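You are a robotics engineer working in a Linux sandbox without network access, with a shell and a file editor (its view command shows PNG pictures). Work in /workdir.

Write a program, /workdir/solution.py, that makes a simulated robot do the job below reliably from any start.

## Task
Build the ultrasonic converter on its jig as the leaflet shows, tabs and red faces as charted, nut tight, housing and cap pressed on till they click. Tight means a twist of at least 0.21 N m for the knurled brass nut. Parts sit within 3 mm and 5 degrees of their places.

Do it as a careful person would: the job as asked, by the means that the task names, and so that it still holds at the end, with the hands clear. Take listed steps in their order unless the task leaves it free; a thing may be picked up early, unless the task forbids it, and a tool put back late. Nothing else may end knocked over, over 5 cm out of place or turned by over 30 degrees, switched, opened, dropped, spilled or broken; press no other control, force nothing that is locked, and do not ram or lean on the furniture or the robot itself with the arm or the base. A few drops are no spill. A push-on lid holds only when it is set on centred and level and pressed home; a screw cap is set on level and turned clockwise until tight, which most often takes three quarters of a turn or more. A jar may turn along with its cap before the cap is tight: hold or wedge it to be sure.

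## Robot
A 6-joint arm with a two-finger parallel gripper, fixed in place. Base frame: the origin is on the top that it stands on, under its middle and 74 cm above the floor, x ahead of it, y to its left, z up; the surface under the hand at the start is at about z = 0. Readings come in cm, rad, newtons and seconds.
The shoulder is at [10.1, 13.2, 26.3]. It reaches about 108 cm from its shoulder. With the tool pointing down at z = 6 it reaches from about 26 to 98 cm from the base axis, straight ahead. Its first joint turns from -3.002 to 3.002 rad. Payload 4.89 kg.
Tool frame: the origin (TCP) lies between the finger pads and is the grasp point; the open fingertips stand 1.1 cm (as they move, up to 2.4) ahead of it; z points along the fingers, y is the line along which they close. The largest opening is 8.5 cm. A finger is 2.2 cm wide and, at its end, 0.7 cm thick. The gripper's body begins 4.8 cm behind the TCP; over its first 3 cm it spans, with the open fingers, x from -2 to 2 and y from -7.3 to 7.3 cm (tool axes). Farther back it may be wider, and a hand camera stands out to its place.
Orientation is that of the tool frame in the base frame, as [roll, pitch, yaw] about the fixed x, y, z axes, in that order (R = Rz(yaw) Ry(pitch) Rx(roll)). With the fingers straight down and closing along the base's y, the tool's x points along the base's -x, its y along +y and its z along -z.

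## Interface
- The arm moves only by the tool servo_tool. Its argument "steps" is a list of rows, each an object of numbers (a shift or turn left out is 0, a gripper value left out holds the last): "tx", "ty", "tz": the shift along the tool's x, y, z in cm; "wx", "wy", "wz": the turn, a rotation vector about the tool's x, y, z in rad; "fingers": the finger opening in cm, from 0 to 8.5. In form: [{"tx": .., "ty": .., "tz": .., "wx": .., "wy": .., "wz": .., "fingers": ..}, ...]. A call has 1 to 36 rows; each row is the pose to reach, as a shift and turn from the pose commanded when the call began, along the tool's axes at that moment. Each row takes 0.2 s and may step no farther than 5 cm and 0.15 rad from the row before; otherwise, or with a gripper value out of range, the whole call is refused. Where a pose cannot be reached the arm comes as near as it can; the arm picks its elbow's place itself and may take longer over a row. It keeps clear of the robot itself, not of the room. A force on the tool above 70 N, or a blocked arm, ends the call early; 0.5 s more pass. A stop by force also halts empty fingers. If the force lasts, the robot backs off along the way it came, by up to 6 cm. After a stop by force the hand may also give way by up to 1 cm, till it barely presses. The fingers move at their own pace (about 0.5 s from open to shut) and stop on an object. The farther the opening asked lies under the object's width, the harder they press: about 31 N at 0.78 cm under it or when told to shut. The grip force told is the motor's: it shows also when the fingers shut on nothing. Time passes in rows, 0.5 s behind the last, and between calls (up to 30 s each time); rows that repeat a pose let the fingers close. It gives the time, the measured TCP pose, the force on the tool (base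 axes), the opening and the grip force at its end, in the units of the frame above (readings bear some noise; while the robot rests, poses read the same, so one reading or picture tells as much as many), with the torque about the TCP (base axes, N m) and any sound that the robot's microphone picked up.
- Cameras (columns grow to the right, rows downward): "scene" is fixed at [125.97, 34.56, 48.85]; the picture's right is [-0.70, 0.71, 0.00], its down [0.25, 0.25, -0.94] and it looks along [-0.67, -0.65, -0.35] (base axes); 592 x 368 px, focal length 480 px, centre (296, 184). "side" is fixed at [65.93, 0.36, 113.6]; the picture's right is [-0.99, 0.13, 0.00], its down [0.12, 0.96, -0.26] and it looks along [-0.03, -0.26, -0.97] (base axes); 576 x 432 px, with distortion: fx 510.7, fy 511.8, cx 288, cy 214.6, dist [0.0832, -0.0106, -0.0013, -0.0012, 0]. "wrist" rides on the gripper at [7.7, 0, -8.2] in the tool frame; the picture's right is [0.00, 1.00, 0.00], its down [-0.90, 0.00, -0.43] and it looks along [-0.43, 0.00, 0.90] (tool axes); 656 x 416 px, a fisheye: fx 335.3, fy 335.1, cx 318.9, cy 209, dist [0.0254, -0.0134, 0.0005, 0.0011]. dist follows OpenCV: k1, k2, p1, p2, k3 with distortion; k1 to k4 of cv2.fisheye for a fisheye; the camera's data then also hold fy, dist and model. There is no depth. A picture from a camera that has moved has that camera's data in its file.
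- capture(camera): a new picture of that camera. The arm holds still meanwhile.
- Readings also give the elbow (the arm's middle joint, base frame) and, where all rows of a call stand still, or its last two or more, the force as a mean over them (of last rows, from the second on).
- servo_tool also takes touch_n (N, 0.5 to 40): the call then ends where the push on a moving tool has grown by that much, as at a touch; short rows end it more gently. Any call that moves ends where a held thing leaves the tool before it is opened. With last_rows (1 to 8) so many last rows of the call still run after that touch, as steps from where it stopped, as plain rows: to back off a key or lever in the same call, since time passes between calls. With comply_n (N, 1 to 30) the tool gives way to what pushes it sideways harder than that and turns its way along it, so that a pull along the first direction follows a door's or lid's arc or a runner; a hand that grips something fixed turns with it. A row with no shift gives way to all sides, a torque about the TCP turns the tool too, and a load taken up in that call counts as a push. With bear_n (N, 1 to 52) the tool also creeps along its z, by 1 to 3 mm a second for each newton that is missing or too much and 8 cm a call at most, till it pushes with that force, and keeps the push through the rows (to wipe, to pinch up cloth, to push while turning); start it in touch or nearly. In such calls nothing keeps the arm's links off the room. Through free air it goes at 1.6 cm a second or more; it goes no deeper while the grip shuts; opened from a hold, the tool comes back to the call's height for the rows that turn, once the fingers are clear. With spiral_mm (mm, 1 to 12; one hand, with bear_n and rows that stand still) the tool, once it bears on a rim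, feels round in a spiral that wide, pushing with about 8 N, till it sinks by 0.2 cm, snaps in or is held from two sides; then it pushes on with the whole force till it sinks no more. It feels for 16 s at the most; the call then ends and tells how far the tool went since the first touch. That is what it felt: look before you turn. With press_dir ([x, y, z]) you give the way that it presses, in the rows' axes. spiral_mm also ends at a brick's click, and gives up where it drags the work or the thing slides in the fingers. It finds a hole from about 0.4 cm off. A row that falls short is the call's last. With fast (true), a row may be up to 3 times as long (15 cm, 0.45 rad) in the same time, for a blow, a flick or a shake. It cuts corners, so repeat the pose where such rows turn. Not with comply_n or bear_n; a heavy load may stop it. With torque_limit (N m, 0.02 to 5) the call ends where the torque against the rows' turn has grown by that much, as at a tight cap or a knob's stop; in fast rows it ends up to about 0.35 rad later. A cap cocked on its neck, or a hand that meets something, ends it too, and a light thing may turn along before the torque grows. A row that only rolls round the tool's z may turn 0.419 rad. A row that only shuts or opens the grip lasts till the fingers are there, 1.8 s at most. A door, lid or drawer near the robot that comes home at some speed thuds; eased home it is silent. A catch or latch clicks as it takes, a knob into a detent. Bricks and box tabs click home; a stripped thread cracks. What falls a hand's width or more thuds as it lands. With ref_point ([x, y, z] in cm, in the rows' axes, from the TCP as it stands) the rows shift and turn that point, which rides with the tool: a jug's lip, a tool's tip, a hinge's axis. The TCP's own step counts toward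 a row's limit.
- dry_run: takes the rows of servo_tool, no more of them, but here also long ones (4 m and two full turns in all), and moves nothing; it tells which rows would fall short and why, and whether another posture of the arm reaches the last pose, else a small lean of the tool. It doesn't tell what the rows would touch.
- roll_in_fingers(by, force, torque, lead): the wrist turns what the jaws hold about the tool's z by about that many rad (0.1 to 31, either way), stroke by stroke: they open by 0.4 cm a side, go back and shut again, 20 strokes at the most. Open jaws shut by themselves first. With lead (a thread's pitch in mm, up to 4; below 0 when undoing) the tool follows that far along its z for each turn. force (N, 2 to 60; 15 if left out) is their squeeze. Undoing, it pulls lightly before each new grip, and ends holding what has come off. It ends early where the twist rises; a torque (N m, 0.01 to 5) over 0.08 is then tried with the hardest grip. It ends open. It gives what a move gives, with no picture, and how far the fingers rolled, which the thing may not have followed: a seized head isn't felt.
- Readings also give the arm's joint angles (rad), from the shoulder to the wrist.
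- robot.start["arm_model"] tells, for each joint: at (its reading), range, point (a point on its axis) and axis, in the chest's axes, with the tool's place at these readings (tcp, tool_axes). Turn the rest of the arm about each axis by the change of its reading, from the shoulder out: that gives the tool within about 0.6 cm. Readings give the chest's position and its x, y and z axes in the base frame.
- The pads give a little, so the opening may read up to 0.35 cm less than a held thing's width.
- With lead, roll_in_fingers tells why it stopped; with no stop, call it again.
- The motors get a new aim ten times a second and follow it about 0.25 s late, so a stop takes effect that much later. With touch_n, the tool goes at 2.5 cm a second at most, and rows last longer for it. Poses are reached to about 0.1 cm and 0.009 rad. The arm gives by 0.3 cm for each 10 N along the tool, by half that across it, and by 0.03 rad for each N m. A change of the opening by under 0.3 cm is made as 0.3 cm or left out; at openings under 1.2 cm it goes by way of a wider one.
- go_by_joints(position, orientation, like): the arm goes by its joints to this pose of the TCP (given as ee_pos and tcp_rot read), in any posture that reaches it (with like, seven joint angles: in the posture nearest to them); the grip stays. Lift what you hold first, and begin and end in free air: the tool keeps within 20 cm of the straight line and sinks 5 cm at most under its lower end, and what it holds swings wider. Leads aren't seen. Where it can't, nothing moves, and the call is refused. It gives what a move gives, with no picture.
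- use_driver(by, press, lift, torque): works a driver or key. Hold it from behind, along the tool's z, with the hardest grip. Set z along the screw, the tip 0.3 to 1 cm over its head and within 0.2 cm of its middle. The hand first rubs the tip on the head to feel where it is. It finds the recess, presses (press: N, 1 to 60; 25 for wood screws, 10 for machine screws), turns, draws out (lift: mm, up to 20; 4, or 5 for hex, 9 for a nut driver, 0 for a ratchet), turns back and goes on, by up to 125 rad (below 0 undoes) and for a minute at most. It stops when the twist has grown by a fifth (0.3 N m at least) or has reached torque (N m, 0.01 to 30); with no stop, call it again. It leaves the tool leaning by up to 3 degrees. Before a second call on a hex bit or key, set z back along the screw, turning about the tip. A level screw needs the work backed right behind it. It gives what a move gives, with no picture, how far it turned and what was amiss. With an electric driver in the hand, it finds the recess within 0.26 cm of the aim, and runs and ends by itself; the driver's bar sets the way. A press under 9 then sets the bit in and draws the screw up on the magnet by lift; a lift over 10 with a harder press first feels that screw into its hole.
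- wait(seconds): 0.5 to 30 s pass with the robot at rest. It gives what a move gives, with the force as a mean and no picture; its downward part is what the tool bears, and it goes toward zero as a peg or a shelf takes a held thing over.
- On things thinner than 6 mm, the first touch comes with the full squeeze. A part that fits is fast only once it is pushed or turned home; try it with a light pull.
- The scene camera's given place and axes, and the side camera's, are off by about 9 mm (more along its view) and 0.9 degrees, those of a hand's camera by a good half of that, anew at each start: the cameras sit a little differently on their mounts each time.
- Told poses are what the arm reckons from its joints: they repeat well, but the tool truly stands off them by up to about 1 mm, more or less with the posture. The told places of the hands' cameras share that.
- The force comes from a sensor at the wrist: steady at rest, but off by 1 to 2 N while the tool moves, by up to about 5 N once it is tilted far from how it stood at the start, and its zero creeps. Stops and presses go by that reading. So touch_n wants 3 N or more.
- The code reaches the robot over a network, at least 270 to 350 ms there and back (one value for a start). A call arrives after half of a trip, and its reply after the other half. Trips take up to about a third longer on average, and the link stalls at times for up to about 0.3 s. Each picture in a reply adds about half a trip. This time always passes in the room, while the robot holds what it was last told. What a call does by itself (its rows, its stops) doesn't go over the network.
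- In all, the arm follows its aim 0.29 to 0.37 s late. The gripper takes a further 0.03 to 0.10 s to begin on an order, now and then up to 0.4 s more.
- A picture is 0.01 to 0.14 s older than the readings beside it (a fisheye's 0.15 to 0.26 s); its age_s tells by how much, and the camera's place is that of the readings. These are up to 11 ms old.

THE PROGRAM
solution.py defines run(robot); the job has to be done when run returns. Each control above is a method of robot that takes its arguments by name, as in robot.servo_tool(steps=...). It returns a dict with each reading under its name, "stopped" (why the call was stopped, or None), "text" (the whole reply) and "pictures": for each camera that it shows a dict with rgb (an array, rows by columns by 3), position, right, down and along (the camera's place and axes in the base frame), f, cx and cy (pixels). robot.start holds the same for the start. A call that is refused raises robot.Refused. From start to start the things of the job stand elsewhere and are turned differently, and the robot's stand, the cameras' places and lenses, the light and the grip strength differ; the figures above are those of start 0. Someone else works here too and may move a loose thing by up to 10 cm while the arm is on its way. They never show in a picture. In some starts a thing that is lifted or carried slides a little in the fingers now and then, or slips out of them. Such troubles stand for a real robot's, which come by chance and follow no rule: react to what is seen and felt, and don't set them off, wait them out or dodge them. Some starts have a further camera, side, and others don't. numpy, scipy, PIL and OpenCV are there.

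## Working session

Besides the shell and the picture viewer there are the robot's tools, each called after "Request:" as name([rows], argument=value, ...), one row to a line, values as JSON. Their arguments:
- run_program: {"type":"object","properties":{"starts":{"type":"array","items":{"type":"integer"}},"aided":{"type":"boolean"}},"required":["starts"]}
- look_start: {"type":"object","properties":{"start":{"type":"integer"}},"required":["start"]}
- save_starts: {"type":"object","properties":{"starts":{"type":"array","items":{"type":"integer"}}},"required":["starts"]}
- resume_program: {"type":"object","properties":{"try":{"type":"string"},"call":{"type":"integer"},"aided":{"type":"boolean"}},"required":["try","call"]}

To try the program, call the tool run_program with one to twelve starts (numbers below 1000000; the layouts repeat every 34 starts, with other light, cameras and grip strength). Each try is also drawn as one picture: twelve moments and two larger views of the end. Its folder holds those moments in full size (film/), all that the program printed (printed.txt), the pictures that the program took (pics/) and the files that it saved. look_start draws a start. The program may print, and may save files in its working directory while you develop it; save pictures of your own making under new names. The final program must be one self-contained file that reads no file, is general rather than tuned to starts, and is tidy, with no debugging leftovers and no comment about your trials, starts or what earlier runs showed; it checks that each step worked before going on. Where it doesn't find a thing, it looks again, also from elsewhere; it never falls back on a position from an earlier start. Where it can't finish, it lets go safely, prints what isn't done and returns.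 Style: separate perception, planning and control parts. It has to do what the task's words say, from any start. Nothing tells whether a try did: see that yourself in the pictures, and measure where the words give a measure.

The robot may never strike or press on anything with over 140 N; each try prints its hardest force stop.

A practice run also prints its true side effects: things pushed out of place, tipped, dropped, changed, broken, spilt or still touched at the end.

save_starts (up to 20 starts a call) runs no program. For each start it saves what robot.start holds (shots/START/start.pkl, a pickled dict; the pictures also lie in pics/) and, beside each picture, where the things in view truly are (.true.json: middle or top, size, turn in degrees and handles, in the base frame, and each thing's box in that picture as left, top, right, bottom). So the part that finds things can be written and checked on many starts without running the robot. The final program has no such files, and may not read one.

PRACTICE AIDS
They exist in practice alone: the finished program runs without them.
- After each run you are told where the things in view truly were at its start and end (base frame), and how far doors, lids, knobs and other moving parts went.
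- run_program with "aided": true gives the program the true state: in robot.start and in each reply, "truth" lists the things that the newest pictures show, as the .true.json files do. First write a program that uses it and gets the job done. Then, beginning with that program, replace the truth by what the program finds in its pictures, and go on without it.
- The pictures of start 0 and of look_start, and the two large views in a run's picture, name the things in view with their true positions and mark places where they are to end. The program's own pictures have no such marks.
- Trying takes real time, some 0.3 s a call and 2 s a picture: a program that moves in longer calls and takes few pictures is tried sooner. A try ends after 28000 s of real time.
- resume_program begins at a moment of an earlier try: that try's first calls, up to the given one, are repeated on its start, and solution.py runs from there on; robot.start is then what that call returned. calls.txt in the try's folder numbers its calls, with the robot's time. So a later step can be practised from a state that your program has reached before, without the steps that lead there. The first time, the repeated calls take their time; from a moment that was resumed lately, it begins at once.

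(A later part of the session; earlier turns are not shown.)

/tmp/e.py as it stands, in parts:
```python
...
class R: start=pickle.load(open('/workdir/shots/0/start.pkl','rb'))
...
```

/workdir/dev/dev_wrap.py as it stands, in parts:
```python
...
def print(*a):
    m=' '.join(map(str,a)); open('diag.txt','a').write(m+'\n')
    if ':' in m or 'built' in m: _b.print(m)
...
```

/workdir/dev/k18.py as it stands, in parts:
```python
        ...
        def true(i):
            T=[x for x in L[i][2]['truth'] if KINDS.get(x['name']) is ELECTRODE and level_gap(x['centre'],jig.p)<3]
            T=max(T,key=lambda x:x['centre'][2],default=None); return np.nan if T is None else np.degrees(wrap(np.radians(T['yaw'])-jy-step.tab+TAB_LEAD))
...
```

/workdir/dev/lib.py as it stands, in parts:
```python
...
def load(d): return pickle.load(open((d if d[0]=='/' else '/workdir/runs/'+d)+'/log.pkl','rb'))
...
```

Request:
run_program(starts=[240,241,242,243,244,245,246,247,248,249,250,251], aided=false)

```text
start 240: the program ran to its end; ended at 1050 s after 352 calls; force stops 0; side effects: none; picture: runs/034_start240/film.png
truly, at the start (base frame, cm): white insulating sleeve middle [32.2, -34.4, 3.5], turned -96.0 degrees; copper electrode middle [36.5, -67.3, 2.6], turned 68.0 degrees; piezo ring middle [27.6, -21.8, 2.3], turned -96.0 degrees; copper electrode middle [42.3, -68.9, 2.6], turned -88.0 degrees; piezo ring middle [33.5, -22.5, 2.3], turned -96.0 degrees; copper electrode middle [34.7, -76.8, 2.6], turned 95.0 degrees; piezo ring middle [32.9, -28.4, 2.3], turned -96.0 degrees; copper electrode middle [40.6, -78.3, 2.6], turned -108.0 degrees; piezo ring middle [26.9, -27.7, 2.3], turned -96.0 degrees; steel back mass middle [32.5, -10.7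, 1.1], turned -50.0 degrees; thick washer middle [26.2, -33.7, 2.1], turned -96.0 degrees; knurled brass nut middle [11.6, -40.0, 0.6], turned -88.0 degrees; black converter housing middle [30.4, -88.9, 2.9], turned -21.0 degrees; red dust cap middle [40.9, -86.0, 0.8], turned -23.0 degrees
truly, at the end (base frame, cm): white insulating sleeve middle [27.5, -48.9, 7.5], turned -120.0 degrees; copper electrode middle [27.5, -49.1, 8.8], turned -89.0 degrees; piezo ring middle [27.5, -48.9, 6.4], turned -143.0 degrees; copper electrode middle [27.5, -48.7, 6.6], turned 90.0 degrees; piezo ring middle [27.4, -49.0, 7.2], turned -126.0 degrees; copper electrode middle [27.5, -48.7, 8.1], turned 91.0 degrees; piezo ring middle [27.5, -48.9, 7.9], turned -142.0 degrees; copper electrode middle [27.5, -49.2, 7.3], turned -89.0 degrees; piezo ring middle [27.5, -48.9, 8.7], turned -113.0 degrees; steel back mass middle [27.5, -49.0, 10.1], turned -96.0 degrees; thick washer middle [27.5, -48.9, 11.3], turned -111.0 degrees; knurled brass nut middle [27.5, -49.0, 12.0], turned -94.0 degrees; black converter housing middle [27.5, -49.0, 10.0], turned 84.0 degrees; red dust cap middle [27.5, -49.0, 14.8], turned -157.0 degrees; ring board middle [29.9, -28.1, 1.2], turned -96.0 degrees; electrode board middle [38.5, -72.8, 1.2], turned -100.0 degrees
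The converter is built.

start 241: the program ran to its end; ended at 1070 s after 369 calls; force stops 0; side effects: none; picture: runs/034_start241/film.png
truly, at the start (base frame, cm): white insulating sleeve middle [66.2, -28.3, 3.5], turned 169.0 degrees; copper electrode middle [32.9, -23.2, 2.6], turned -21.0 degrees; piezo ring middle [79.1, -24.7, 2.3], turned 169.0 degrees; copper electrode middle [31.5, -29.1, 2.6], turned -177.0 degrees; piezo ring middle [78.0, -30.6, 2.3], turned 169.0 degrees; copper electrode middle [23.5, -21.6, 2.6], turned 6.0 degrees; piezo ring middle [72.1, -29.4, 2.3], turned 169.0 degrees; copper electrode middle [22.1, -27.5, 2.6], turned 163.0 degrees; piezo ring middle [73.2, -23.6, 2.3], turned 169.0 degrees; steel back mass middle [90.2, -36.4, 1.1], turned -24.0 degrees; thick washer middle [67.3, -22.4, 2.1], turned 169.0 degrees; knurled brass nut middle [72.2, -41.6, 0.6], turned -67.0 degrees; black converter housing middle [10.7, -34.5, 2.9], turned 99.0 degrees; red dust cap middle [2.5, -26.3, 0.8], turned 11.0 degrees
truly, at the end (base frame, cm): copper electrode middle [50.8, -27.5, 8.8], turned -180.0 degrees; piezo ring middle [51.1, -27.4, 6.4], turned -128.0 degrees; copper electrode middle [51.2, -27.4, 6.6], turned 1.0 degrees; piezo ring middle [50.9, -27.5, 7.2], turned -157.0 degrees; copper electrode middle [51.3, -27.5, 8.1], turned -1.0 degrees; piezo ring middle [50.9, -27.5, 7.9], turned -131.0 degrees; copper electrode middle [50.8, -27.5, 7.3], turned 180.0 degrees; piezo ring middle [50.9, -27.5, 8.7], turned -160.0 degrees; steel back mass middle [51.0, -27.5, 10.1], turned 101.0 degrees; thick washer middle [50.9, -27.5, 11.3], turned -158.0 degrees; knurled brass nut middle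 [51.0, -27.5, 12.0], turned -35.0 degrees; black converter housing middle [51.0, -27.5, 10.0], turned -16.0 degrees; red dust cap middle [51.0, -27.5, 14.8], turned 67.0 degrees; ring board middle [72.6, -26.5, 1.2], turned 169.0 degrees; electrode board middle [27.5, -25.4, 1.2], turned 171.0 degrees; leaflet middle [72.2, -56.9, 13.3], turned -179.0 degrees
ring 1: it slipped out of the fingers
The converter is built.

start 242: the program ran to its end; ended at 1293 s after 451 calls; force stops 0; side effects: none; picture: runs/034_start242/film.png
truly, at the start (base frame, cm): white insulating sleeve middle [30.8, -35.5, 3.5], turned -86.0 degrees; copper electrode middle [30.9, -69.4, 2.6], turned 56.0 degrees; piezo ring middle [24.1, -23.9, 2.3], turned -86.0 degrees; copper electrode middle [36.3, -72.1, 2.6], turned -100.0 degrees; piezo ring middle [30.1, -23.5, 2.3], turned -86.0 degrees; copper electrode middle [27.2, -78.2, 2.6], turned 83.0 degrees; piezo ring middle [30.5, -29.5, 2.3], turned -86.0 degrees; copper electrode middle [32.6, -81.0, 2.6], turned -120.0 degrees; piezo ring middle [24.5, -29.9, 2.3], turned -86.0 degrees; steel back mass middle [39.3, -34.9, 1.1], turned 21.0 degrees; thick washer middle [24.9, -35.8, 2.1], turned -86.0 degrees; knurled brass nut middle [28.4, -10.8, 0.6], turned -134.0 degrees; black converter housing middle [13.9, -79.1, 2.9], turned -120.0 degrees; red dust cap middle [17.5, -64.5, 0.8], turned 149.0 degrees
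truly, at the end (base frame, cm): white insulating sleeve middle [27.5, -53.9, 7.5], turned -91.0 degrees; copper electrode middle [27.4, -54.2, 8.8], turned -89.0 degrees; piezo ring middle [27.5, -54.0, 6.4], turned -131.0 degrees; copper electrode middle [27.5, -53.7, 8.1], turned 89.0 degrees; piezo ring middle [27.4, -53.9, 7.2], turned -113.0 degrees; copper electrode middle [27.5, -54.2, 7.3], turned -87.0 degrees; piezo ring middle [27.5, -53.9, 7.9], turned -130.0 degrees; copper electrode middle [27.5, -53.8, 6.6], turned 89.0 degrees; piezo ring middle [27.4, -53.9, 8.7], turned -103.0 degrees; steel back mass middle [27.5, -53.9, 10.1], turned -10.0 degrees; thick washer middle [27.6, -53.9, 11.3], turned -114.0 degrees; knurled brass nut middle [27.5, -54.0, 12.0], turned -171.0 degrees; black converter housing middle [27.5, -54.0, 10.0], turned -147.0 degrees; red dust cap middle [27.5, -54.0, 14.8], turned 127.0 degrees; electrode board middle [31.7, -75.2, 1.2], turned -112.0 degrees; ring board middle [27.4, -29.7, 1.2], turned -86.0 degrees
ring 2: it slipped out of the fingers
housing: it slipped out of the fingers
housing: it slipped out of the fingers
The converter is built.

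start 243: the program ran to its end; ended at 945 s after 328 calls; force stops 0; side effects: none; picture: runs/034_start243/film.png
truly, at the start (base frame, cm): white insulating sleeve middle [64.8, -32.2, 3.5], turned 150.0 degrees; copper electrode middle [30.0, -26.0, 2.6], turned -23.0 degrees; piezo ring middle [78.2, -33.0, 2.3], turned 150.0 degrees; copper electrode middle [28.4, -31.8, 2.6], turned -179.0 degrees; piezo ring middle [75.2, -38.2, 2.3], turned 150.0 degrees; copper electrode middle [20.6, -24.1, 2.6], turned 4.0 degrees; piezo ring middle [70.0, -35.2, 2.3], turned 150.0 degrees; copper electrode middle [18.9, -29.9, 2.6], turned 161.0 degrees; piezo ring middle [73.0, -30.0, 2.3], turned 150.0 degrees; steel back mass middle [92.7, -20.9, 1.1], turned 3.0 degrees; thick washer middle [67.9, -27.0, 2.1], turned 150.0 degrees; knurled brass nut middle [92.9, -30.5, 0.6], turned 34.0 degrees; black converter housing middle [30.4, -43.8, 2.9], turned 163.0 degrees; red dust cap middle [39.7, -32.6, 0.8], turned -26.0 degrees; electrode board middle [24.5, -28.0, 1.2], turned 169.0 degrees; stack chart middle [27.9, -60.3, 13.3], turned 179.0 degrees
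truly, at the end (base frame, cm): white insulating sleeve middle [51.0, -27.5, 7.5], turned -168.0 degrees; copper electrode middle [50.7, -27.5, 8.8], turned -180.0 degrees; piezo ring middle [50.9, -27.5, 6.4], turned -135.0 degrees; copper electrode middle [50.7, -27.5, 7.3], turned -178.0 degrees; piezo ring middle [50.9, -27.5, 8.7], turned -164.0 degrees; copper electrode middle [51.3, -27.5, 8.1], turned 0.0 degrees; piezo ring middle [50.9, -27.5, 7.9], turned -164.0 degrees; copper electrode middle [51.2, -27.4, 6.6], turned 1.0 degrees; piezo ring middle [50.9, -27.5, 7.2], turned -134.0 degrees; steel back mass middle [51.0, -27.5, 10.1], turned 17.0 degrees; thick washer middle [51.0, -27.5, 11.3], turned -180.0 degrees; knurled brass nut middle [51.0, -27.5, 12.0], turned 127.0 degrees; black converter housing middle [51.0, -27.5, 10.0], turned 15.0 degrees; red dust cap middle [51.0, -27.5, 14.8], turned 8.0 degrees; ring board middle [71.5, -32.6, 1.2], turned 150.0 degrees; electrode board middle [24.5, -28.0, 1.2], turned 169.0 degrees
The converter is built.

start 244: the program ran to its end; ended at 984 s after 341 calls; force stops 0; side effects: none; picture: runs/034_start244/film.png
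truly, at the start (base frame, cm): white insulating sleeve middle [27.7, -30.2, 3.5], turned -101.0 degrees; copper electrode middle [25.9, -69.7, 2.6], turned 81.0 degrees; piezo ring middle [24.1, -17.3, 2.3], turned -101.0 degrees; copper electrode middle [31.9, -69.9, 2.6], turned -75.0 degrees; piezo ring middle [30.0, -18.4, 2.3], turned -101.0 degrees; copper electrode middle [26.2, -79.3, 2.6], turned 108.0 degrees; piezo ring middle [28.8, -24.3, 2.3], turned -101.0 degrees; copper electrode middle [32.3, -79.5, 2.6], turned -95.0 degrees; piezo ring middle [22.9, -23.2, 2.3], turned -101.0 degrees; steel back mass middle [16.8, -49.9, 1.1], turned -141.0 degrees; thick washer middle [21.8, -29.1, 2.1], turned -101.0 degrees; knurled brass nut middle [36.5, -7.0, 0.6], turned 109.0 degrees; black converter housing middle [42.5, -81.8, 2.9], turned -121.0 degrees; red dust cap middle [9.0, -67.2, 0.8], turned 32.0 degrees; leaflet middle [55.0, -20.8, 13.3], turned -90.0 degrees; ring board middle [25.9, -23.7, 1.2], turned -101.0 degrees
truly, at the end (base frame, cm): white insulating sleeve middle [27.5, -49.0, 7.5], turned -120.0 degrees; copper electrode middle [27.5, -48.7, 6.6], turned 92.0 degrees; piezo ring middle [27.5, -49.0, 6.4], turned -130.0 degrees; copper electrode middle [27.4, -49.2, 8.8], turned -90.0 degrees; piezo ring middle [27.5, -49.0, 7.2], turned -130.0 degrees; copper electrode middle [27.5, -48.7, 8.1], turned 92.0 degrees; piezo ring middle [27.5, -48.9, 7.9], turned -131.0 degrees; copper electrode middle [27.5, -49.3, 7.3], turned -91.0 degrees; piezo ring middle [27.4, -48.9, 8.7], turned -113.0 degrees; steel back mass middle [27.5, -49.0, 10.1], turned -141.0 degrees; thick washer middle [27.5, -48.9, 11.3], turned -101.0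 degrees; knurled brass nut middle [27.5, -49.0, 12.0], turned 46.0 degrees; black converter housing middle [27.5, -49.0, 10.0], turned -94.0 degrees; red dust cap middle [27.5, -49.0, 14.8], turned 47.0 degrees; electrode board middle [29.1, -74.6, 1.2], turned -87.0 degrees; ring board middle [25.9, -23.7, 1.2], turned -101.0 degrees
The converter is built.

start 245: the program ran to its end; ended at 988 s after 333 calls; force stops 0; side effects: none; picture: runs/034_start245/film.png
truly, at the start (base frame, cm): white insulating sleeve middle [4.8, 38.3, 3.5], turned 33.0 degrees; copper electrode middle [33.8, 61.7, 2.6], turned -162.0 degrees; piezo ring middle [-2.0, 26.8, 2.3], turned 33.0 degrees; copper electrode middle [31.2, 67.1, 2.6], turned 42.0 degrees; piezo ring middle [-5.3, 31.8, 2.3], turned 33.0 degrees; copper electrode middle [42.2, 66.3, 2.6], turned -135.0 degrees; piezo ring middle [-0.2, 35.1, 2.3], turned 33.0 degrees; copper electrode middle [39.6, 71.8, 2.6], turned 22.0 degrees; piezo ring middle [3.0, 30.1, 2.3], turned 33.0 degrees; steel back mass middle [-0.3, 59.5, 1.1], turned -39.0 degrees; thick washer middle [8.0, 33.3, 2.1], turned 33.0 degrees; knurled brass nut middle [25.0, 49.9, 0.6], turned -70.0 degrees; black converter housing middle [52.2, 59.8, 2.9], turned -155.0 degrees; red dust cap middle [41.5, 85.3, 0.8], turned -88.0 degrees
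truly, at the end (base frame, cm): white insulating sleeve middle [15.2, 54.1, 7.5], turned 2.0 degrees; copper electrode middle [15.4, 54.3, 8.8], turned 45.0 degrees; piezo ring middle [15.1, 54.1, 6.4], turned 3.0 degrees; copper electrode middle [15.0, 53.9, 8.1], turned -135.0 degrees; piezo ring middle [15.1, 54.0, 7.2], turned 3.0 degrees; copper electrode middle [15.0, 53.9, 6.6], turned -136.0 degrees; piezo ring middle [15.2, 54.0, 7.9], turned 3.0 degrees; copper electrode middle [15.4, 54.2, 7.3], turned 46.0 degrees; piezo ring middle [15.2, 54.1, 8.7], turned 3.0 degrees; steel back mass middle [15.2, 54.1, 10.1], turned -55.0 degrees; thick washer middle [15.2, 54.0, 11.3], turned 24.0 degrees; knurled brass nut middle [15.2, 54.1, 12.0], turned -137.0 degrees; black converter housing middle [15.2, 54.1, 10.0], turned 60.0 degrees; red dust cap middle [15.2, 54.1, 14.8], turned 17.0 degrees; ring board middle [1.4, 32.6, 1.2], turned 33.0 degrees; electrode board middle [36.7, 66.7, 1.2], turned 30.0 degrees
The converter is built.

start 246: the program ran to its end; ended at 1005 s after 342 calls; force stops 0; side effects: none; picture: runs/034_start246/film.png
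truly, at the start (base frame, cm): white insulating sleeve middle [27.9, -37.6, 3.5], turned -71.0 degrees; copper electrode middle [11.9, -72.7, 2.6], turned 110.0 degrees; piezo ring middle [18.4, -28.1, 2.3], turned -71.0 degrees; copper electrode middle [17.3, -69.9, 2.6], turned -46.0 degrees; piezo ring middle [24.1, -26.2, 2.3], turned -71.0 degrees; copper electrode middle [16.9, -80.9, 2.6], turned 137.0 degrees; piezo ring middle [26.0, -31.9, 2.3], turned -71.0 degrees; copper electrode middle [22.3, -78.1, 2.6], turned -66.0 degrees; piezo ring middle [20.3, -33.8, 2.3], turned -71.0 degrees; steel back mass middle [35.4, -14.6, 1.1], turned 39.0 degrees; thick washer middle [22.2, -39.5, 2.1], turned -71.0 degrees; knurled brass nut middle [-1.1, -24.6, 0.6], turned 25.0 degrees; black converter housing middle [16.5, -93.1, 2.9], turned 22.0 degrees; red dust cap middle [-2.0, -84.5, 0.8], turned -136.0 degrees; leaflet middle [50.8, -28.7, 13.3], turned -90.0 degrees
truly, at the end (base frame, cm): white insulating sleeve middle [17.5, -54.0, 7.5], turned -89.0 degrees; copper electrode middle [17.5, -53.7, 6.6], turned 89.0 degrees; piezo ring middle [17.5, -54.0, 7.9], turned -56.0 degrees; copper electrode middle [17.5, -54.3, 8.8], turned -91.0 degrees; piezo ring middle [17.5, -54.0, 7.2], turned -42.0 degrees; copper electrode middle [17.5, -53.8, 8.1], turned 89.0 degrees; piezo ring middle [17.5, -54.1, 6.4], turned -38.0 degrees; copper electrode middle [17.5, -54.2, 7.3], turned -89.0 degrees; piezo ring middle [17.5, -54.0, 8.7], turned -71.0 degrees; steel back mass middle [17.6, -54.0, 10.1], turned -8.0 degrees; thick washer middle [17.6, -54.0, 11.3], turned -69.0 degrees; knurled brass nut middle [17.5, -54.0, 12.0], turned -94.0 degrees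; black converter housing middle [17.5, -54.0, 10.0], turned -165.0 degrees; red dust cap middle [17.5, -54.0, 14.8], turned -113.0 degrees; ring board middle [23.2, -32.8, 1.2], turned -71.0 degrees; electrode board middle [17.1, -75.4, 1.2], turned -58.0 degrees
ring 3: it slipped out of the fingers
The converter is built.

start 247: the program ran to its end; ended at 924 s after 308 calls; force stops 0; side effects: none; picture: runs/034_start247/film.png
truly, at the start (base frame, cm): white insulating sleeve middle [27.2, -35.1, 3.5], turned -74.0 degrees; copper electrode middle [29.3, -75.8, 2.6], turned 118.0 degrees; piezo ring middle [18.0, -25.3, 2.3], turned -74.0 degrees; copper electrode middle [34.3, -72.4, 2.6], turned -38.0 degrees; piezo ring middle [23.8, -23.6, 2.3], turned -74.0 degrees; copper electrode middle [35.4, -83.3, 2.6], turned 145.0 degrees; piezo ring middle [25.5, -29.4, 2.3], turned -74.0 degrees; copper electrode middle [40.3, -79.8, 2.6], turned -58.0 degrees; piezo ring middle [19.7, -31.1, 2.3], turned -74.0 degrees; steel back mass middle [35.5, -8.1, 1.1], turned -79.0 degrees; thick washer middle [21.4, -36.8, 2.1], turned -74.0 degrees; knurled brass nut middle [36.8, -21.3, 0.6], turned 57.0 degrees; black converter housing middle [28.2, -98.9, 2.9], turned 99.0 degrees; red dust cap middle [7.9, -84.6, 0.8], turned -124.0 degrees; leaflet middle [54.0, -31.2, 13.3], turned -99.0 degrees; ring board middle [22.6, -30.2, 1.2], turned -74.0 degrees
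truly, at the end (base frame, cm): white insulating sleeve middle [27.5, -53.9, 7.5], turned -91.0 degrees; copper electrode middle [27.5, -54.2, 7.3], turned -90.0 degrees; piezo ring middle [27.5, -53.9, 7.9], turned -72.0 degrees; copper electrode middle [27.5, -54.2, 8.8], turned -89.0 degrees; piezo ring middle [27.5, -53.9, 7.2], turned -134.0 degrees; copper electrode middle [27.5, -53.6, 8.1], turned 91.0 degrees; piezo ring middle [27.5, -53.9, 6.4], turned -43.0 degrees; copper electrode middle [27.5, -53.7, 6.6], turned 93.0 degrees; piezo ring middle [27.5, -53.9, 8.7], turned -61.0 degrees; steel back mass middle [27.5, -54.0, 10.1], turned -126.0 degrees; thick washer middle [27.5, -54.0, 11.3], turned -71.0 degrees; knurled brass nut middle [27.5, -54.0, 12.0], turned 3.0 degrees; black converter housing middle [27.5, -54.0, 10.0], turned -83.0 degrees; red dust cap middle [27.5, -54.0, 14.8], turned -113.0 degrees; ring board middle [22.6, -30.2, 1.2], turned -74.0 degrees; electrode board middle [34.8, -77.8, 1.2], turned -50.0 degrees
The converter is built.

start 248: the program ran to its end; ended at 1026 s after 344 calls; force stops 0; side effects: none; picture: runs/034_start248/film.png
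truly, at the start (base frame, cm): white insulating sleeve middle [30.3, -33.5, 3.5], turned -99.0 degrees; copper electrode middle [26.5, -68.0, 2.6], turned 93.0 degrees; piezo ring middle [26.3, -20.7, 2.3], turned -99.0 degrees; copper electrode middle [32.4, -66.9, 2.6], turned -63.0 degrees; piezo ring middle [32.2, -21.7, 2.3], turned -99.0 degrees; copper electrode middle [28.9, -77.3, 2.6], turned 120.0 degrees; piezo ring middle [31.2, -27.6, 2.3], turned -99.0 degrees; copper electrode middle [34.9, -76.2, 2.6], turned -83.0 degrees; piezo ring middle [25.3, -26.6, 2.3], turned -99.0 degrees; steel back mass middle [46.0, -22.5, 1.1], turned -174.0 degrees; thick washer middle [24.3, -32.5, 2.1], turned -99.0 degrees; knurled brass nut middle [37.9, -13.0, 0.6], turned 42.0 degrees; black converter housing middle [4.9, -74.2, 2.9], turned 131.0 degrees; red dust cap middle [43.5, -64.5, 0.8], turned -9.0 degrees; leaflet middle [60.3, -28.2, 13.3], turned -93.0 degrees; ring board middle [28.3, -27.1, 1.2], turned -99.0 degrees
truly, at the end (base frame, cm): white insulating sleeve middle [27.5, -49.0, 7.5], turned -115.0 degrees; copper electrode middle [27.4, -49.2, 8.8], turned -88.0 degrees; piezo ring middle [27.5, -49.0, 6.4], turned -128.0 degrees; copper electrode middle [27.5, -48.7, 8.1], turned 93.0 degrees; piezo ring middle [27.4, -49.0, 8.7], turned -130.0 degrees; copper electrode middle [27.5, -48.8, 6.6], turned 92.0 degrees; piezo ring middle [27.4, -48.9, 7.9], turned -114.0 degrees; copper electrode middle [27.4, -49.2, 7.3], turned -91.0 degrees; piezo ring middle [27.4, -48.9, 7.2], turned -129.0 degrees; steel back mass middle [27.5, -49.0, 10.1], turned 139.0 degrees; thick washer middle [27.5, -49.0, 11.3], turned -113.0 degrees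; knurled brass nut middle [27.5, -49.0, 12.0], turned -39.0 degrees; black converter housing middle [27.5, -49.0, 10.0], turned 67.0 degrees; red dust cap middle [27.5, -49.0, 14.8], turned -67.0 degrees; ring board middle [28.3, -27.1, 1.2], turned -99.0 degrees; electrode board middle [30.7, -72.1, 1.2], turned -75.0 degrees
The converter is built.

start 249: the program ran to its end; ended at 981 s after 347 calls; force stops 0; side effects: none; picture: runs/034_start249/film.png
truly, at the start (base frame, cm): white insulating sleeve middle [76.4, 25.4, 3.5], turned -112.0 degrees; copper electrode middle [45.7, 0.9, 2.6], turned 39.0 degrees; piezo ring middle [75.3, 38.8, 2.3], turned -112.0 degrees; copper electrode middle [50.1, -3.2, 2.6], turned -117.0 degrees; piezo ring middle [80.9, 36.6, 2.3], turned -112.0 degrees; copper electrode middle [39.6, -6.5, 2.6], turned 66.0 degrees; piezo ring middle [78.7, 31.0, 2.3], turned -112.0 degrees; copper electrode middle [44.0, -10.7, 2.6], turned -137.0 degrees; piezo ring middle [73.1, 33.3, 2.3], turned -112.0 degrees; steel back mass middle [72.8, 14.0, 1.1], turned -48.0 degrees; thick washer middle [70.9, 27.7, 2.1], turned -112.0 degrees; knurled brass nut middle [52.5, 34.6, 0.6], turned -100.0 degrees; black converter housing middle [34.4, -20.2, 2.9], turned -162.0 degrees; red dust cap middle [29.1, 9.3, 0.8], turned 117.0 degrees; electrode board middle [44.9, -4.9, 1.2], turned -129.0 degrees; stack chart middle [57.6, -24.9, 13.3], turned -134.0 degrees
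truly, at the end (base frame, cm): white insulating sleeve middle [55.5, 16.6, 7.5], turned -81.0 degrees; copper electrode middle [55.3, 16.5, 7.3], turned -135.0 degrees; piezo ring middle [55.5, 16.6, 6.4], turned -82.0 degrees; copper electrode middle [55.7, 16.8, 6.6], turned 46.0 degrees; piezo ring middle [55.4, 16.6, 7.2], turned -98.0 degrees; copper electrode middle [55.6, 16.8, 8.1], turned 46.0 degrees; piezo ring middle [55.4, 16.6, 7.9], turned -82.0 degrees; copper electrode middle [55.2, 16.5, 8.8], turned -136.0 degrees; piezo ring middle [55.5, 16.6, 8.7], turned -82.0 degrees; steel back mass middle [55.5, 16.6, 10.1], turned -3.0 degrees; thick washer middle [55.5, 16.6, 11.3], turned -82.0 degrees; knurled brass nut middle [55.5, 16.6, 12.0], turned -105.0 degrees; black converter housing middle [55.5, 16.6, 10.0], turned -20.0 degrees; red dust cap middle [55.5, 16.6, 14.8], turned 175.0 degrees; electrode board middle [44.9, -4.9, 1.2], turned -129.0 degrees; ring board middle [75.9, 32.1, 1.2], turned -112.0 degrees
housing: it slipped out of the fingers
The converter is built.

start 250: the program ran to its end; ended at 1011 s after 348 calls; force stops 0; side effects: none; picture: runs/034_start250/film.png
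truly, at the start (base frame, cm): white insulating sleeve middle [64.9, -19.0, 3.5], turned 168.0 degrees; copper electrode middle [36.4, -31.6, 2.6], turned -16.0 degrees; piezo ring middle [77.9, -15.7, 2.3], turned 168.0 degrees; copper electrode middle [35.5, -37.6, 2.6], turned -172.0 degrees; piezo ring middle [76.6, -21.5, 2.3], turned 168.0 degrees; copper electrode middle [26.8, -30.9, 2.6], turned 11.0 degrees; piezo ring middle [70.8, -20.3, 2.3], turned 168.0 degrees; copper electrode middle [25.9, -36.8, 2.6], turned 168.0 degrees; piezo ring middle [72.0, -14.4, 2.3], turned 168.0 degrees; steel back mass middle [94.4, -36.3, 1.1], turned -23.0 degrees; thick washer middle [66.1, -13.2, 2.1], turned 168.0 degrees; knurled brass nut middle [80.0, -32.0, 0.6], turned 91.0 degrees; black converter housing middle [25.3, -20.0, 2.9], turned -101.0 degrees; red dust cap middle [12.8, -28.8, 0.8], turned -128.0 degrees; electrode board middle [31.2, -34.2, 1.2], turned 176.0 degrees; stack chart middle [25.8, -56.7, 13.3], turned -176.0 degrees
truly, at the end (base frame, cm): white insulating sleeve middle [51.0, -27.5, 7.5], turned -163.0 degrees; copper electrode middle [50.7, -27.5, 8.8], turned -179.0 degrees; piezo ring middle [50.9, -27.5, 6.4], turned -132.0 degrees; copper electrode middle [50.7, -27.5, 7.3], turned -179.0 degrees; piezo ring middle [51.0, -27.5, 7.2], turned -157.0 degrees; copper electrode middle [51.3, -27.5, 8.1], turned -1.0 degrees; piezo ring middle [51.0, -27.5, 7.9], turned -132.0 degrees; copper electrode middle [51.3, -27.5, 6.6], turned 0.0 degrees; piezo ring middle [51.0, -27.4, 8.7], turned -159.0 degrees; steel back mass middle [51.0, -27.5, 10.1], turned 157.0 degrees; thick washer middle [51.0, -27.5, 11.3], turned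 -158.0 degrees; knurled brass nut middle [51.0, -27.5, 12.0], turned 116.0 degrees; black converter housing middle [51.0, -27.5, 10.0], turned -180.0 degrees; red dust cap middle [51.0, -27.5, 14.8], turned -113.0 degrees; electrode board middle [31.2, -34.2, 1.2], turned 176.0 degrees; ring board middle [71.4, -17.4, 1.2], turned 168.0 degrees
electrode 4: it slipped out of the fingers
The converter is built.

start 251: the simulator could not run this start; take another
```

View /workdir/runs/034_start241/film.png

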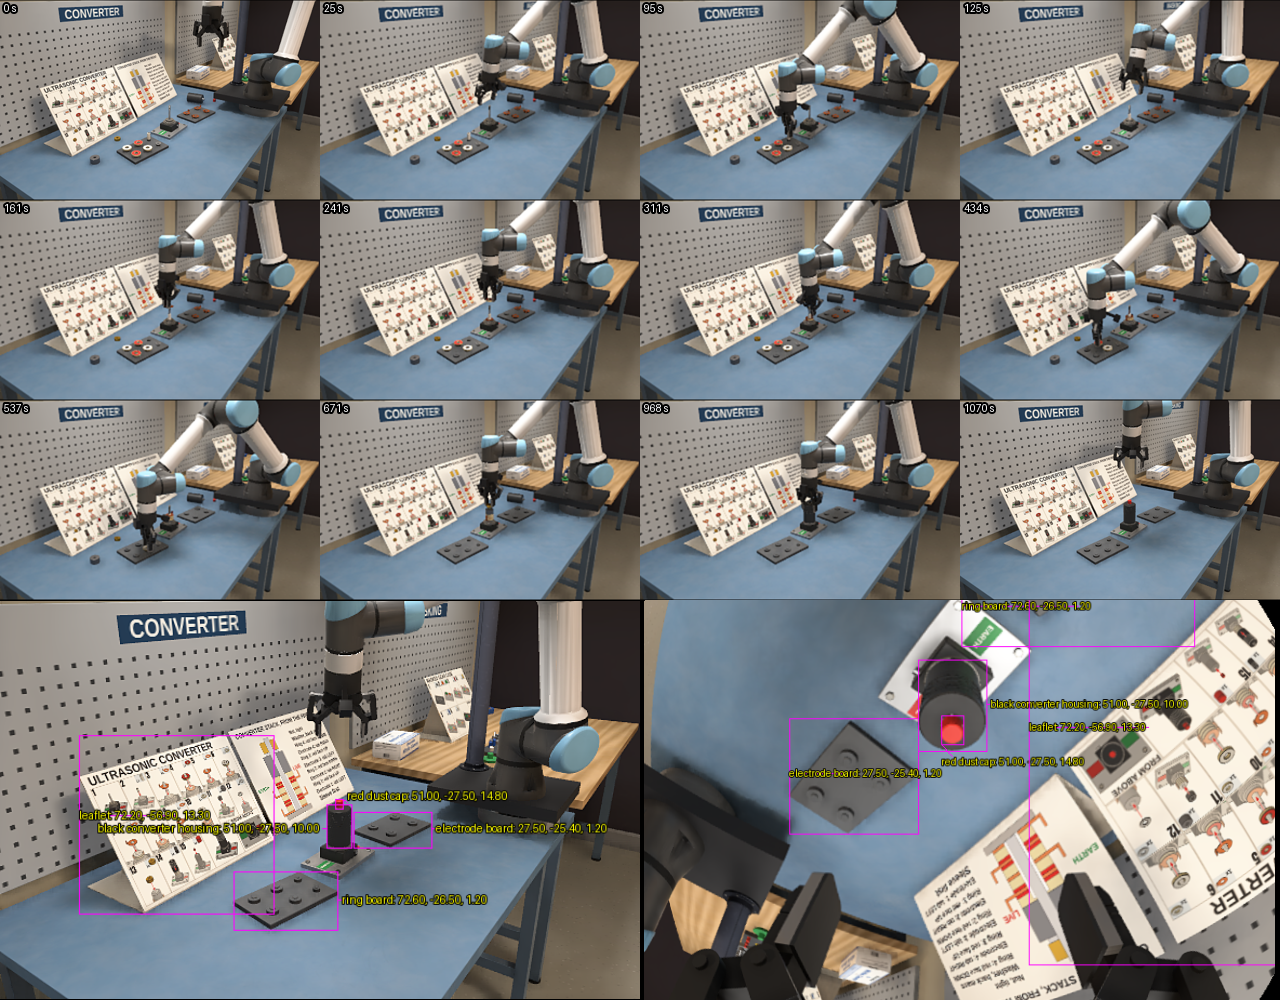

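```bash
cd /workdir/runs/034_start241; ls . film; ls pics | wc -l; ls pics | head -5; head -3 calls.txt; cat printed.txt
```

```text
.:
calls.txt
film
film.png
pics
printed.txt
solution.py

film:
00_0s.png
01_25s.png
02_95s.png
03_125s.png
04_161s.png
05_241s.png
06_311s.png
07_434s.png
08_537s.png
09_671s.png
10_968s.png
11_1070s.png
182
000_scene.json
000_scene.png
000_side.json
000_side.png
000_wrist.json
1 2.6 s servo_tool
2 2.9 s capture
3 5.8 s servo_tool
ring 1: it slipped out of the fingers
The converter is built.
```

```bash
cd /workdir/runs/034_start241; export OMP_NUM_THREADS=1; cat > /workdir/dev/stackpics.py <<'EOF'
import sys, glob, json, os, cv2, numpy as np
run, x, y, out = sys.argv[1], float(sys.argv[2]), float(sys.argv[3]), sys.argv[4]
tiles=[]
for f in sorted(glob.glob(run+'/pics/*_wrist.json')):
    d=json.load(open(f)); im=cv2.imread(f[:-5]+'.png')
    p=np.array(d['position']); R=np.array([d['right'],d['down'],d['along']])
    c=R@(np.array([x,y,9.0])-p)
    dist=np.linalg.norm(c)
    if c[2]<=0 or not 16<dist<24 or np.hypot(c[0],c[1])/c[2]>0.25: continue
    th=np.arctan2(np.hypot(c[0],c[1]),c[2]); f_=d.get('f',d.get('fx'))
    u=d['cx']+f_*th*c[0]/max(np.hypot(c[0],c[1]),1e-9); v=d['cy']+f_*th*c[1]/max(np.hypot(c[0],c[1]),1e-9)
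    t=cv2.getRectSubPix(im,(130,130),(float(u),float(v))); t=cv2.resize(t,(195,195),interpolation=cv2.INTER_CUBIC)
    cv2.putText(t,os.path.basename(f)[:3],(2,14),0,0.5,(0,255,255),1); tiles.append(t)
print(len(tiles))
while len(tiles)%6: tiles.append(np.zeros_like(tiles[0]))
cv2.imwrite(out,np.vstack([np.hstack(tiles[i:i+6]) for i in range(0,len(tiles),6)]))
EOF
python /workdir/dev/stackpics.py . 51.0 -27.5 /workdir/dev/stack241.png
```

```text
43
```

View /workdir/dev/stack241.png

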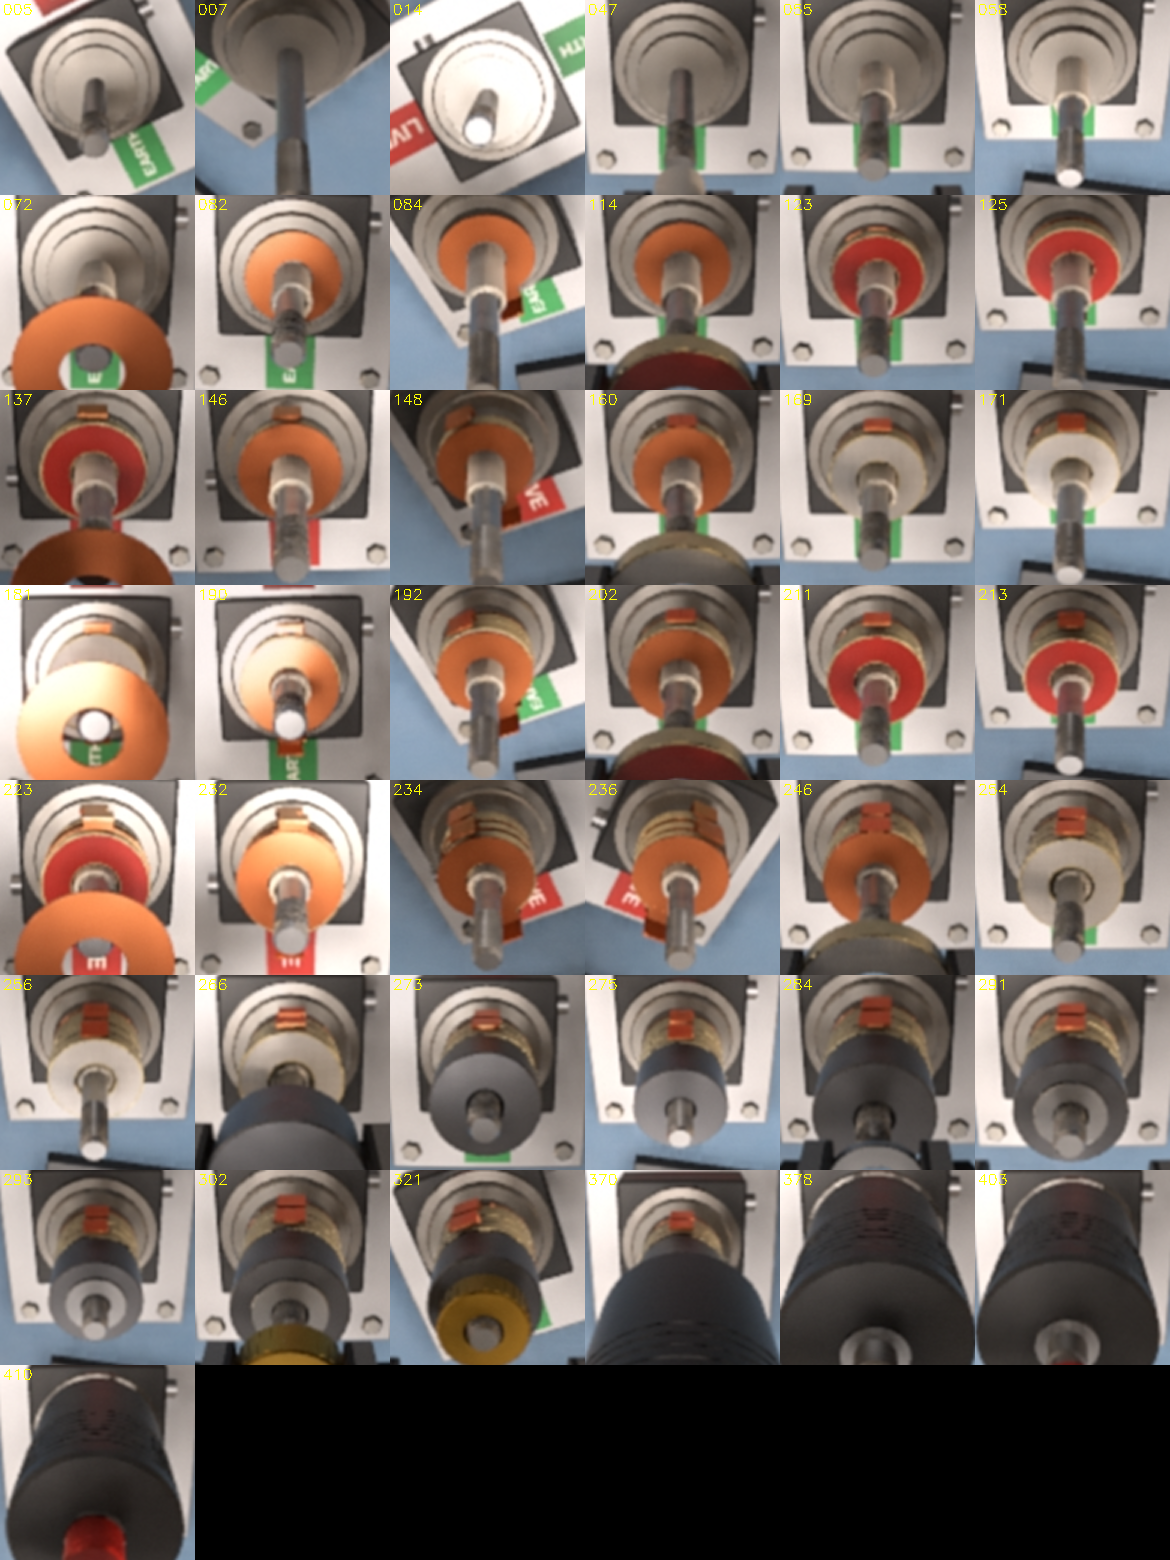

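```bash
cd /workdir/dev; export OMP_NUM_THREADS=1; cat > faces.py <<'EOF'
import sys, glob, json, os, cv2, numpy as np
def rows(run,x,y):
    tiles=[]
    for f in sorted(glob.glob(run+'/pics/*_wrist.json')):
        d=json.load(open(f))
        p=np.array(d['position']); R=np.array([d['right'],d['down'],d['along']])
        c=R@(np.array([x,y,8.0])-p); dist=np.linalg.norm(c)
        if c[2]<=0 or not 18<dist<23.5 or np.hypot(c[0],c[1])/c[2]>0.12 or int(os.path.basename(f)[:3])<40: continue
        im=cv2.imread(f[:-5]+'.png')
        th=np.arctan2(np.hypot(c[0],c[1]),c[2]); f_=d.get('f',d.get('fx')); n=max(np.hypot(c[0],c[1]),1e-9)
        t=cv2.getRectSubPix(im,(110,110),(float(d['cx']+f_*th*c[0]/n),float(d['cy']+f_*th*c[1]/n)))
        tiles.append(cv2.resize(t,(88,88),interpolation=cv2.INTER_AREA))
    tiles=tiles[:18]
    while len(tiles)<18: tiles.append(np.zeros((88,88,3),np.uint8))
    r=np.hstack(tiles); cv2.putText(r,run[-3:],(2,14),0,0.5,(0,255,255),1); return r
spec=eval(sys.argv[2])
cv2.imwrite(sys.argv[1],np.vstack([rows(glob.glob('/workdir/runs/*_start%d'%s)[-1],x,y) for s,(x,y) in spec.items()]))
EOF
python faces.py faces.png "{240:(27.5,-49),242:(27.5,-54),243:(51,-27.5),244:(27.5,-49),245:(15.2,54.1),246:(17.5,-54),247:(27.5,-54),248:(27.5,-49),249:(55.5,16.6),250:(51,-27.5)}"
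ls /workdir/shots | tr '\n' ' '; grep -n "def find_cards" -A28 src/g_bench.py
```

```text
0 1 10 11 12 13 14 15 16 17 18 19 2 20 21 22 23 24 25 26 27 28 29 3 30 31 32 33 4 5 6 7 8 9 50:def find_cards(views, jig):
51-    """The leaflet and the chart, by the line where paper meets the bench."""
52-    width, along = CARD[0], np.linspace(-CARD[0] + 1, CARD[0] - 1, 30)
53-    patches = [(grid(along, [0.3, 0.7], 0), is_white), (grid(along, [-0.8, -1.4], 0), lambda c: 1 - is_white(c)),
54-               (grid([-width - 1.6, -width - 1, width + 1, width + 1.6], [0, 0.5], 0), is_bench)]
55-    match = _match_plan(views, jig, jig_solids(jig) + STAND, 0.5, patches, np.radians(np.arange(-40, 41, 2)))
56-    return [fit_edges(views, card_outline, pose, (2, 2, 1e-3, 1e-3, 1e-3, 0.1), (8, 5, 3, 2), STAND).pose
57-            for pose in _best_places(*match, 0.7, 38)]
58-
59-
60-def find_boards(views, bench):
61-    """The two peg boards: dark oblongs with the bench all round them."""
62-    x, y, z = BOARD
63-    patches = [(_rectangle((0.6 - x, 0.6 - y), (x - 0.6, y - 0.6), 0, 14)[:, :3], is_dark),
64-               (_rectangle((-x - 1, -y - 1), (x + 1, y + 1), 0, 14)[:, :3], lambda c: 1 - is_dark(c))]
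65-    solids = bench.fixtures()
66-    match = _match_plan(views, bench.jig, solids, z, patches, np.radians(np.arange(0, 180, 3)))
67-    return [fit_edges(views, board_outline, pose, (1, 1, 1e-3, 1e-3, 1e-3, 0.1), (5, 3, 2), solids).pose
68-            for pose in _best_places(*match, 0.75, 2 * y)]
69-
70-
71-def least_seen(views, bench, around, spread, tried):
72-    """The middle of the patch of bench that the views have shown worst; nearer to `around` counts more."""
73-    solids = bench.fixtures() + [Cylinder.between(Pose(SHOULDER * [1, 1, 0]), 9, 10, 36)]
74-    cells = bench.jig.out(grid(np.arange(-56, 57, 2), np.arange(-28, 23, 2), 1.5))
75-    cells = cells[np.min([solid.distance(cells) for solid in solids], 0) > 0.5]
76-    seen = sum(view.shows(cells, 1.0) * in_sight(view.pose.p, cells, solids, 1.0)
77-               * ramp(np.linalg.norm(cells - view.pose.p, axis=1), 58, 38) for view in views)
78-    need = 0.15 ** seen / (1 + (np.linalg.norm(cells - around, axis=1) / spread) ** 3)
```

View /workdir/dev/faces.png

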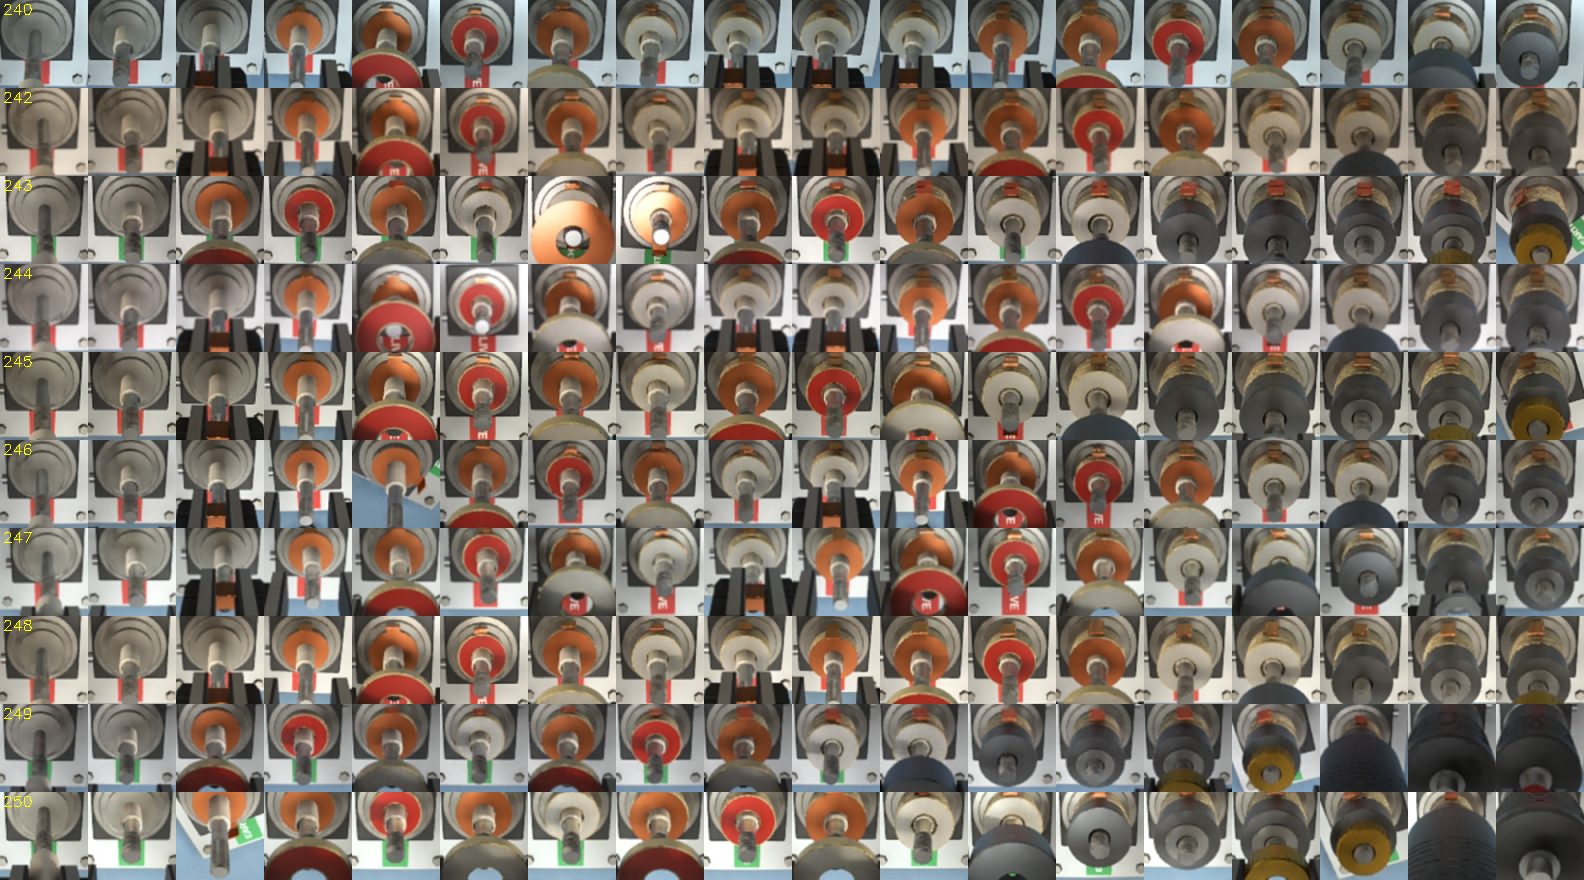

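```bash
cd /workdir/dev; export OMP_NUM_THREADS=1; cat > charts.py <<'EOF'
import sys, glob, json, os, cv2, numpy as np
from sol import *
def chart(lay):
    for f in glob.glob('/workdir/shots/%d/**/*.true.json'%lay,recursive=True):
        d=json.load(open(f))
        for t in (d if isinstance(d,list) else d.get('things',d.values())):
            if isinstance(t,dict) and 'chart' in str(t.get('name','')): return t
print(chart(5))
print([l for l in range(34) if chart(l) is None])
print(open(glob.glob('/workdir/runs/034_start241/pics/047_wrist.json')[0]).read()[:500])
EOF
python charts.py; grep -n "class View" -A22 src/c_view.py | head -60
```

```text
{'name': 'stack chart', 'centre': [27.9, -60.3, 13.3], 'size': [42.0, 19.3, 26.5], 'yaw': 179.0, 'tilt': 0, 'foot_top_z': [0.0, 26.5], 'box': [-13, -86, 298, 403]}
[0, 1, 2, 3, 4, 6, 7, 8, 9, 10, 11, 13, 14, 15, 16, 19, 20, 21, 23, 24, 26, 30, 31, 32, 33]
{"position": [43.25, -27.54, 26.11], "right": [-0.002, 1.0, 0.0008], "down": [0.9017, 0.0015, 0.4323], "along": [0.4323, 0.0015, -0.9017], "f": 335.3, "cx": 318.9, "cy": 209.0, "fy": 335.1, "dist": [0.0254, -0.0134, 0.0005, 0.0011], "model": "fisheye", "age_s": 0.172}
8:class View:
9-    """A picture with its camera; colours are balanced on the blue bench top."""
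10-
11-    def __init__(self, picture, mount=None, hand=None, opening=None):
12-        axes = np.array([picture["right"], picture["down"], picture["along"]], float).T
13-        u, _, vt = np.linalg.svd(axes)
14-        self.told = Pose(np.array(picture["position"], float), u @ vt)
15-        self.focal = np.array([picture["f"], picture.get("fy", picture["f"])], float)
16-        self.centre = np.array([picture["cx"], picture["cy"]], float)
17-        self.model, self.dist = picture.get("model"), picture.get("dist")
18-        self.hand, self.opening = hand, opening
19-        self.remount(np.zeros(6) if mount is None else mount)
20-        self.image = self._unshaded(self._balanced(np.asarray(picture["rgb"], np.float32)[..., :3]))
21-
22-    def remount(self, mount):
23-        """Correct the told place by a shift and a turn in the camera's own axes."""
24-        self.pose = self.told @ Pose(mount[:3], turn(mount[3:]))
25-
26-    @staticmethod
27-    def _balanced(image):
28-        pixels = cv2.blur(image, (5, 5))[::4, ::4].reshape(-1, 3)
29-        r, g, b = pixels.T
30-        tint = (b - r) / (b + r + 10)
```

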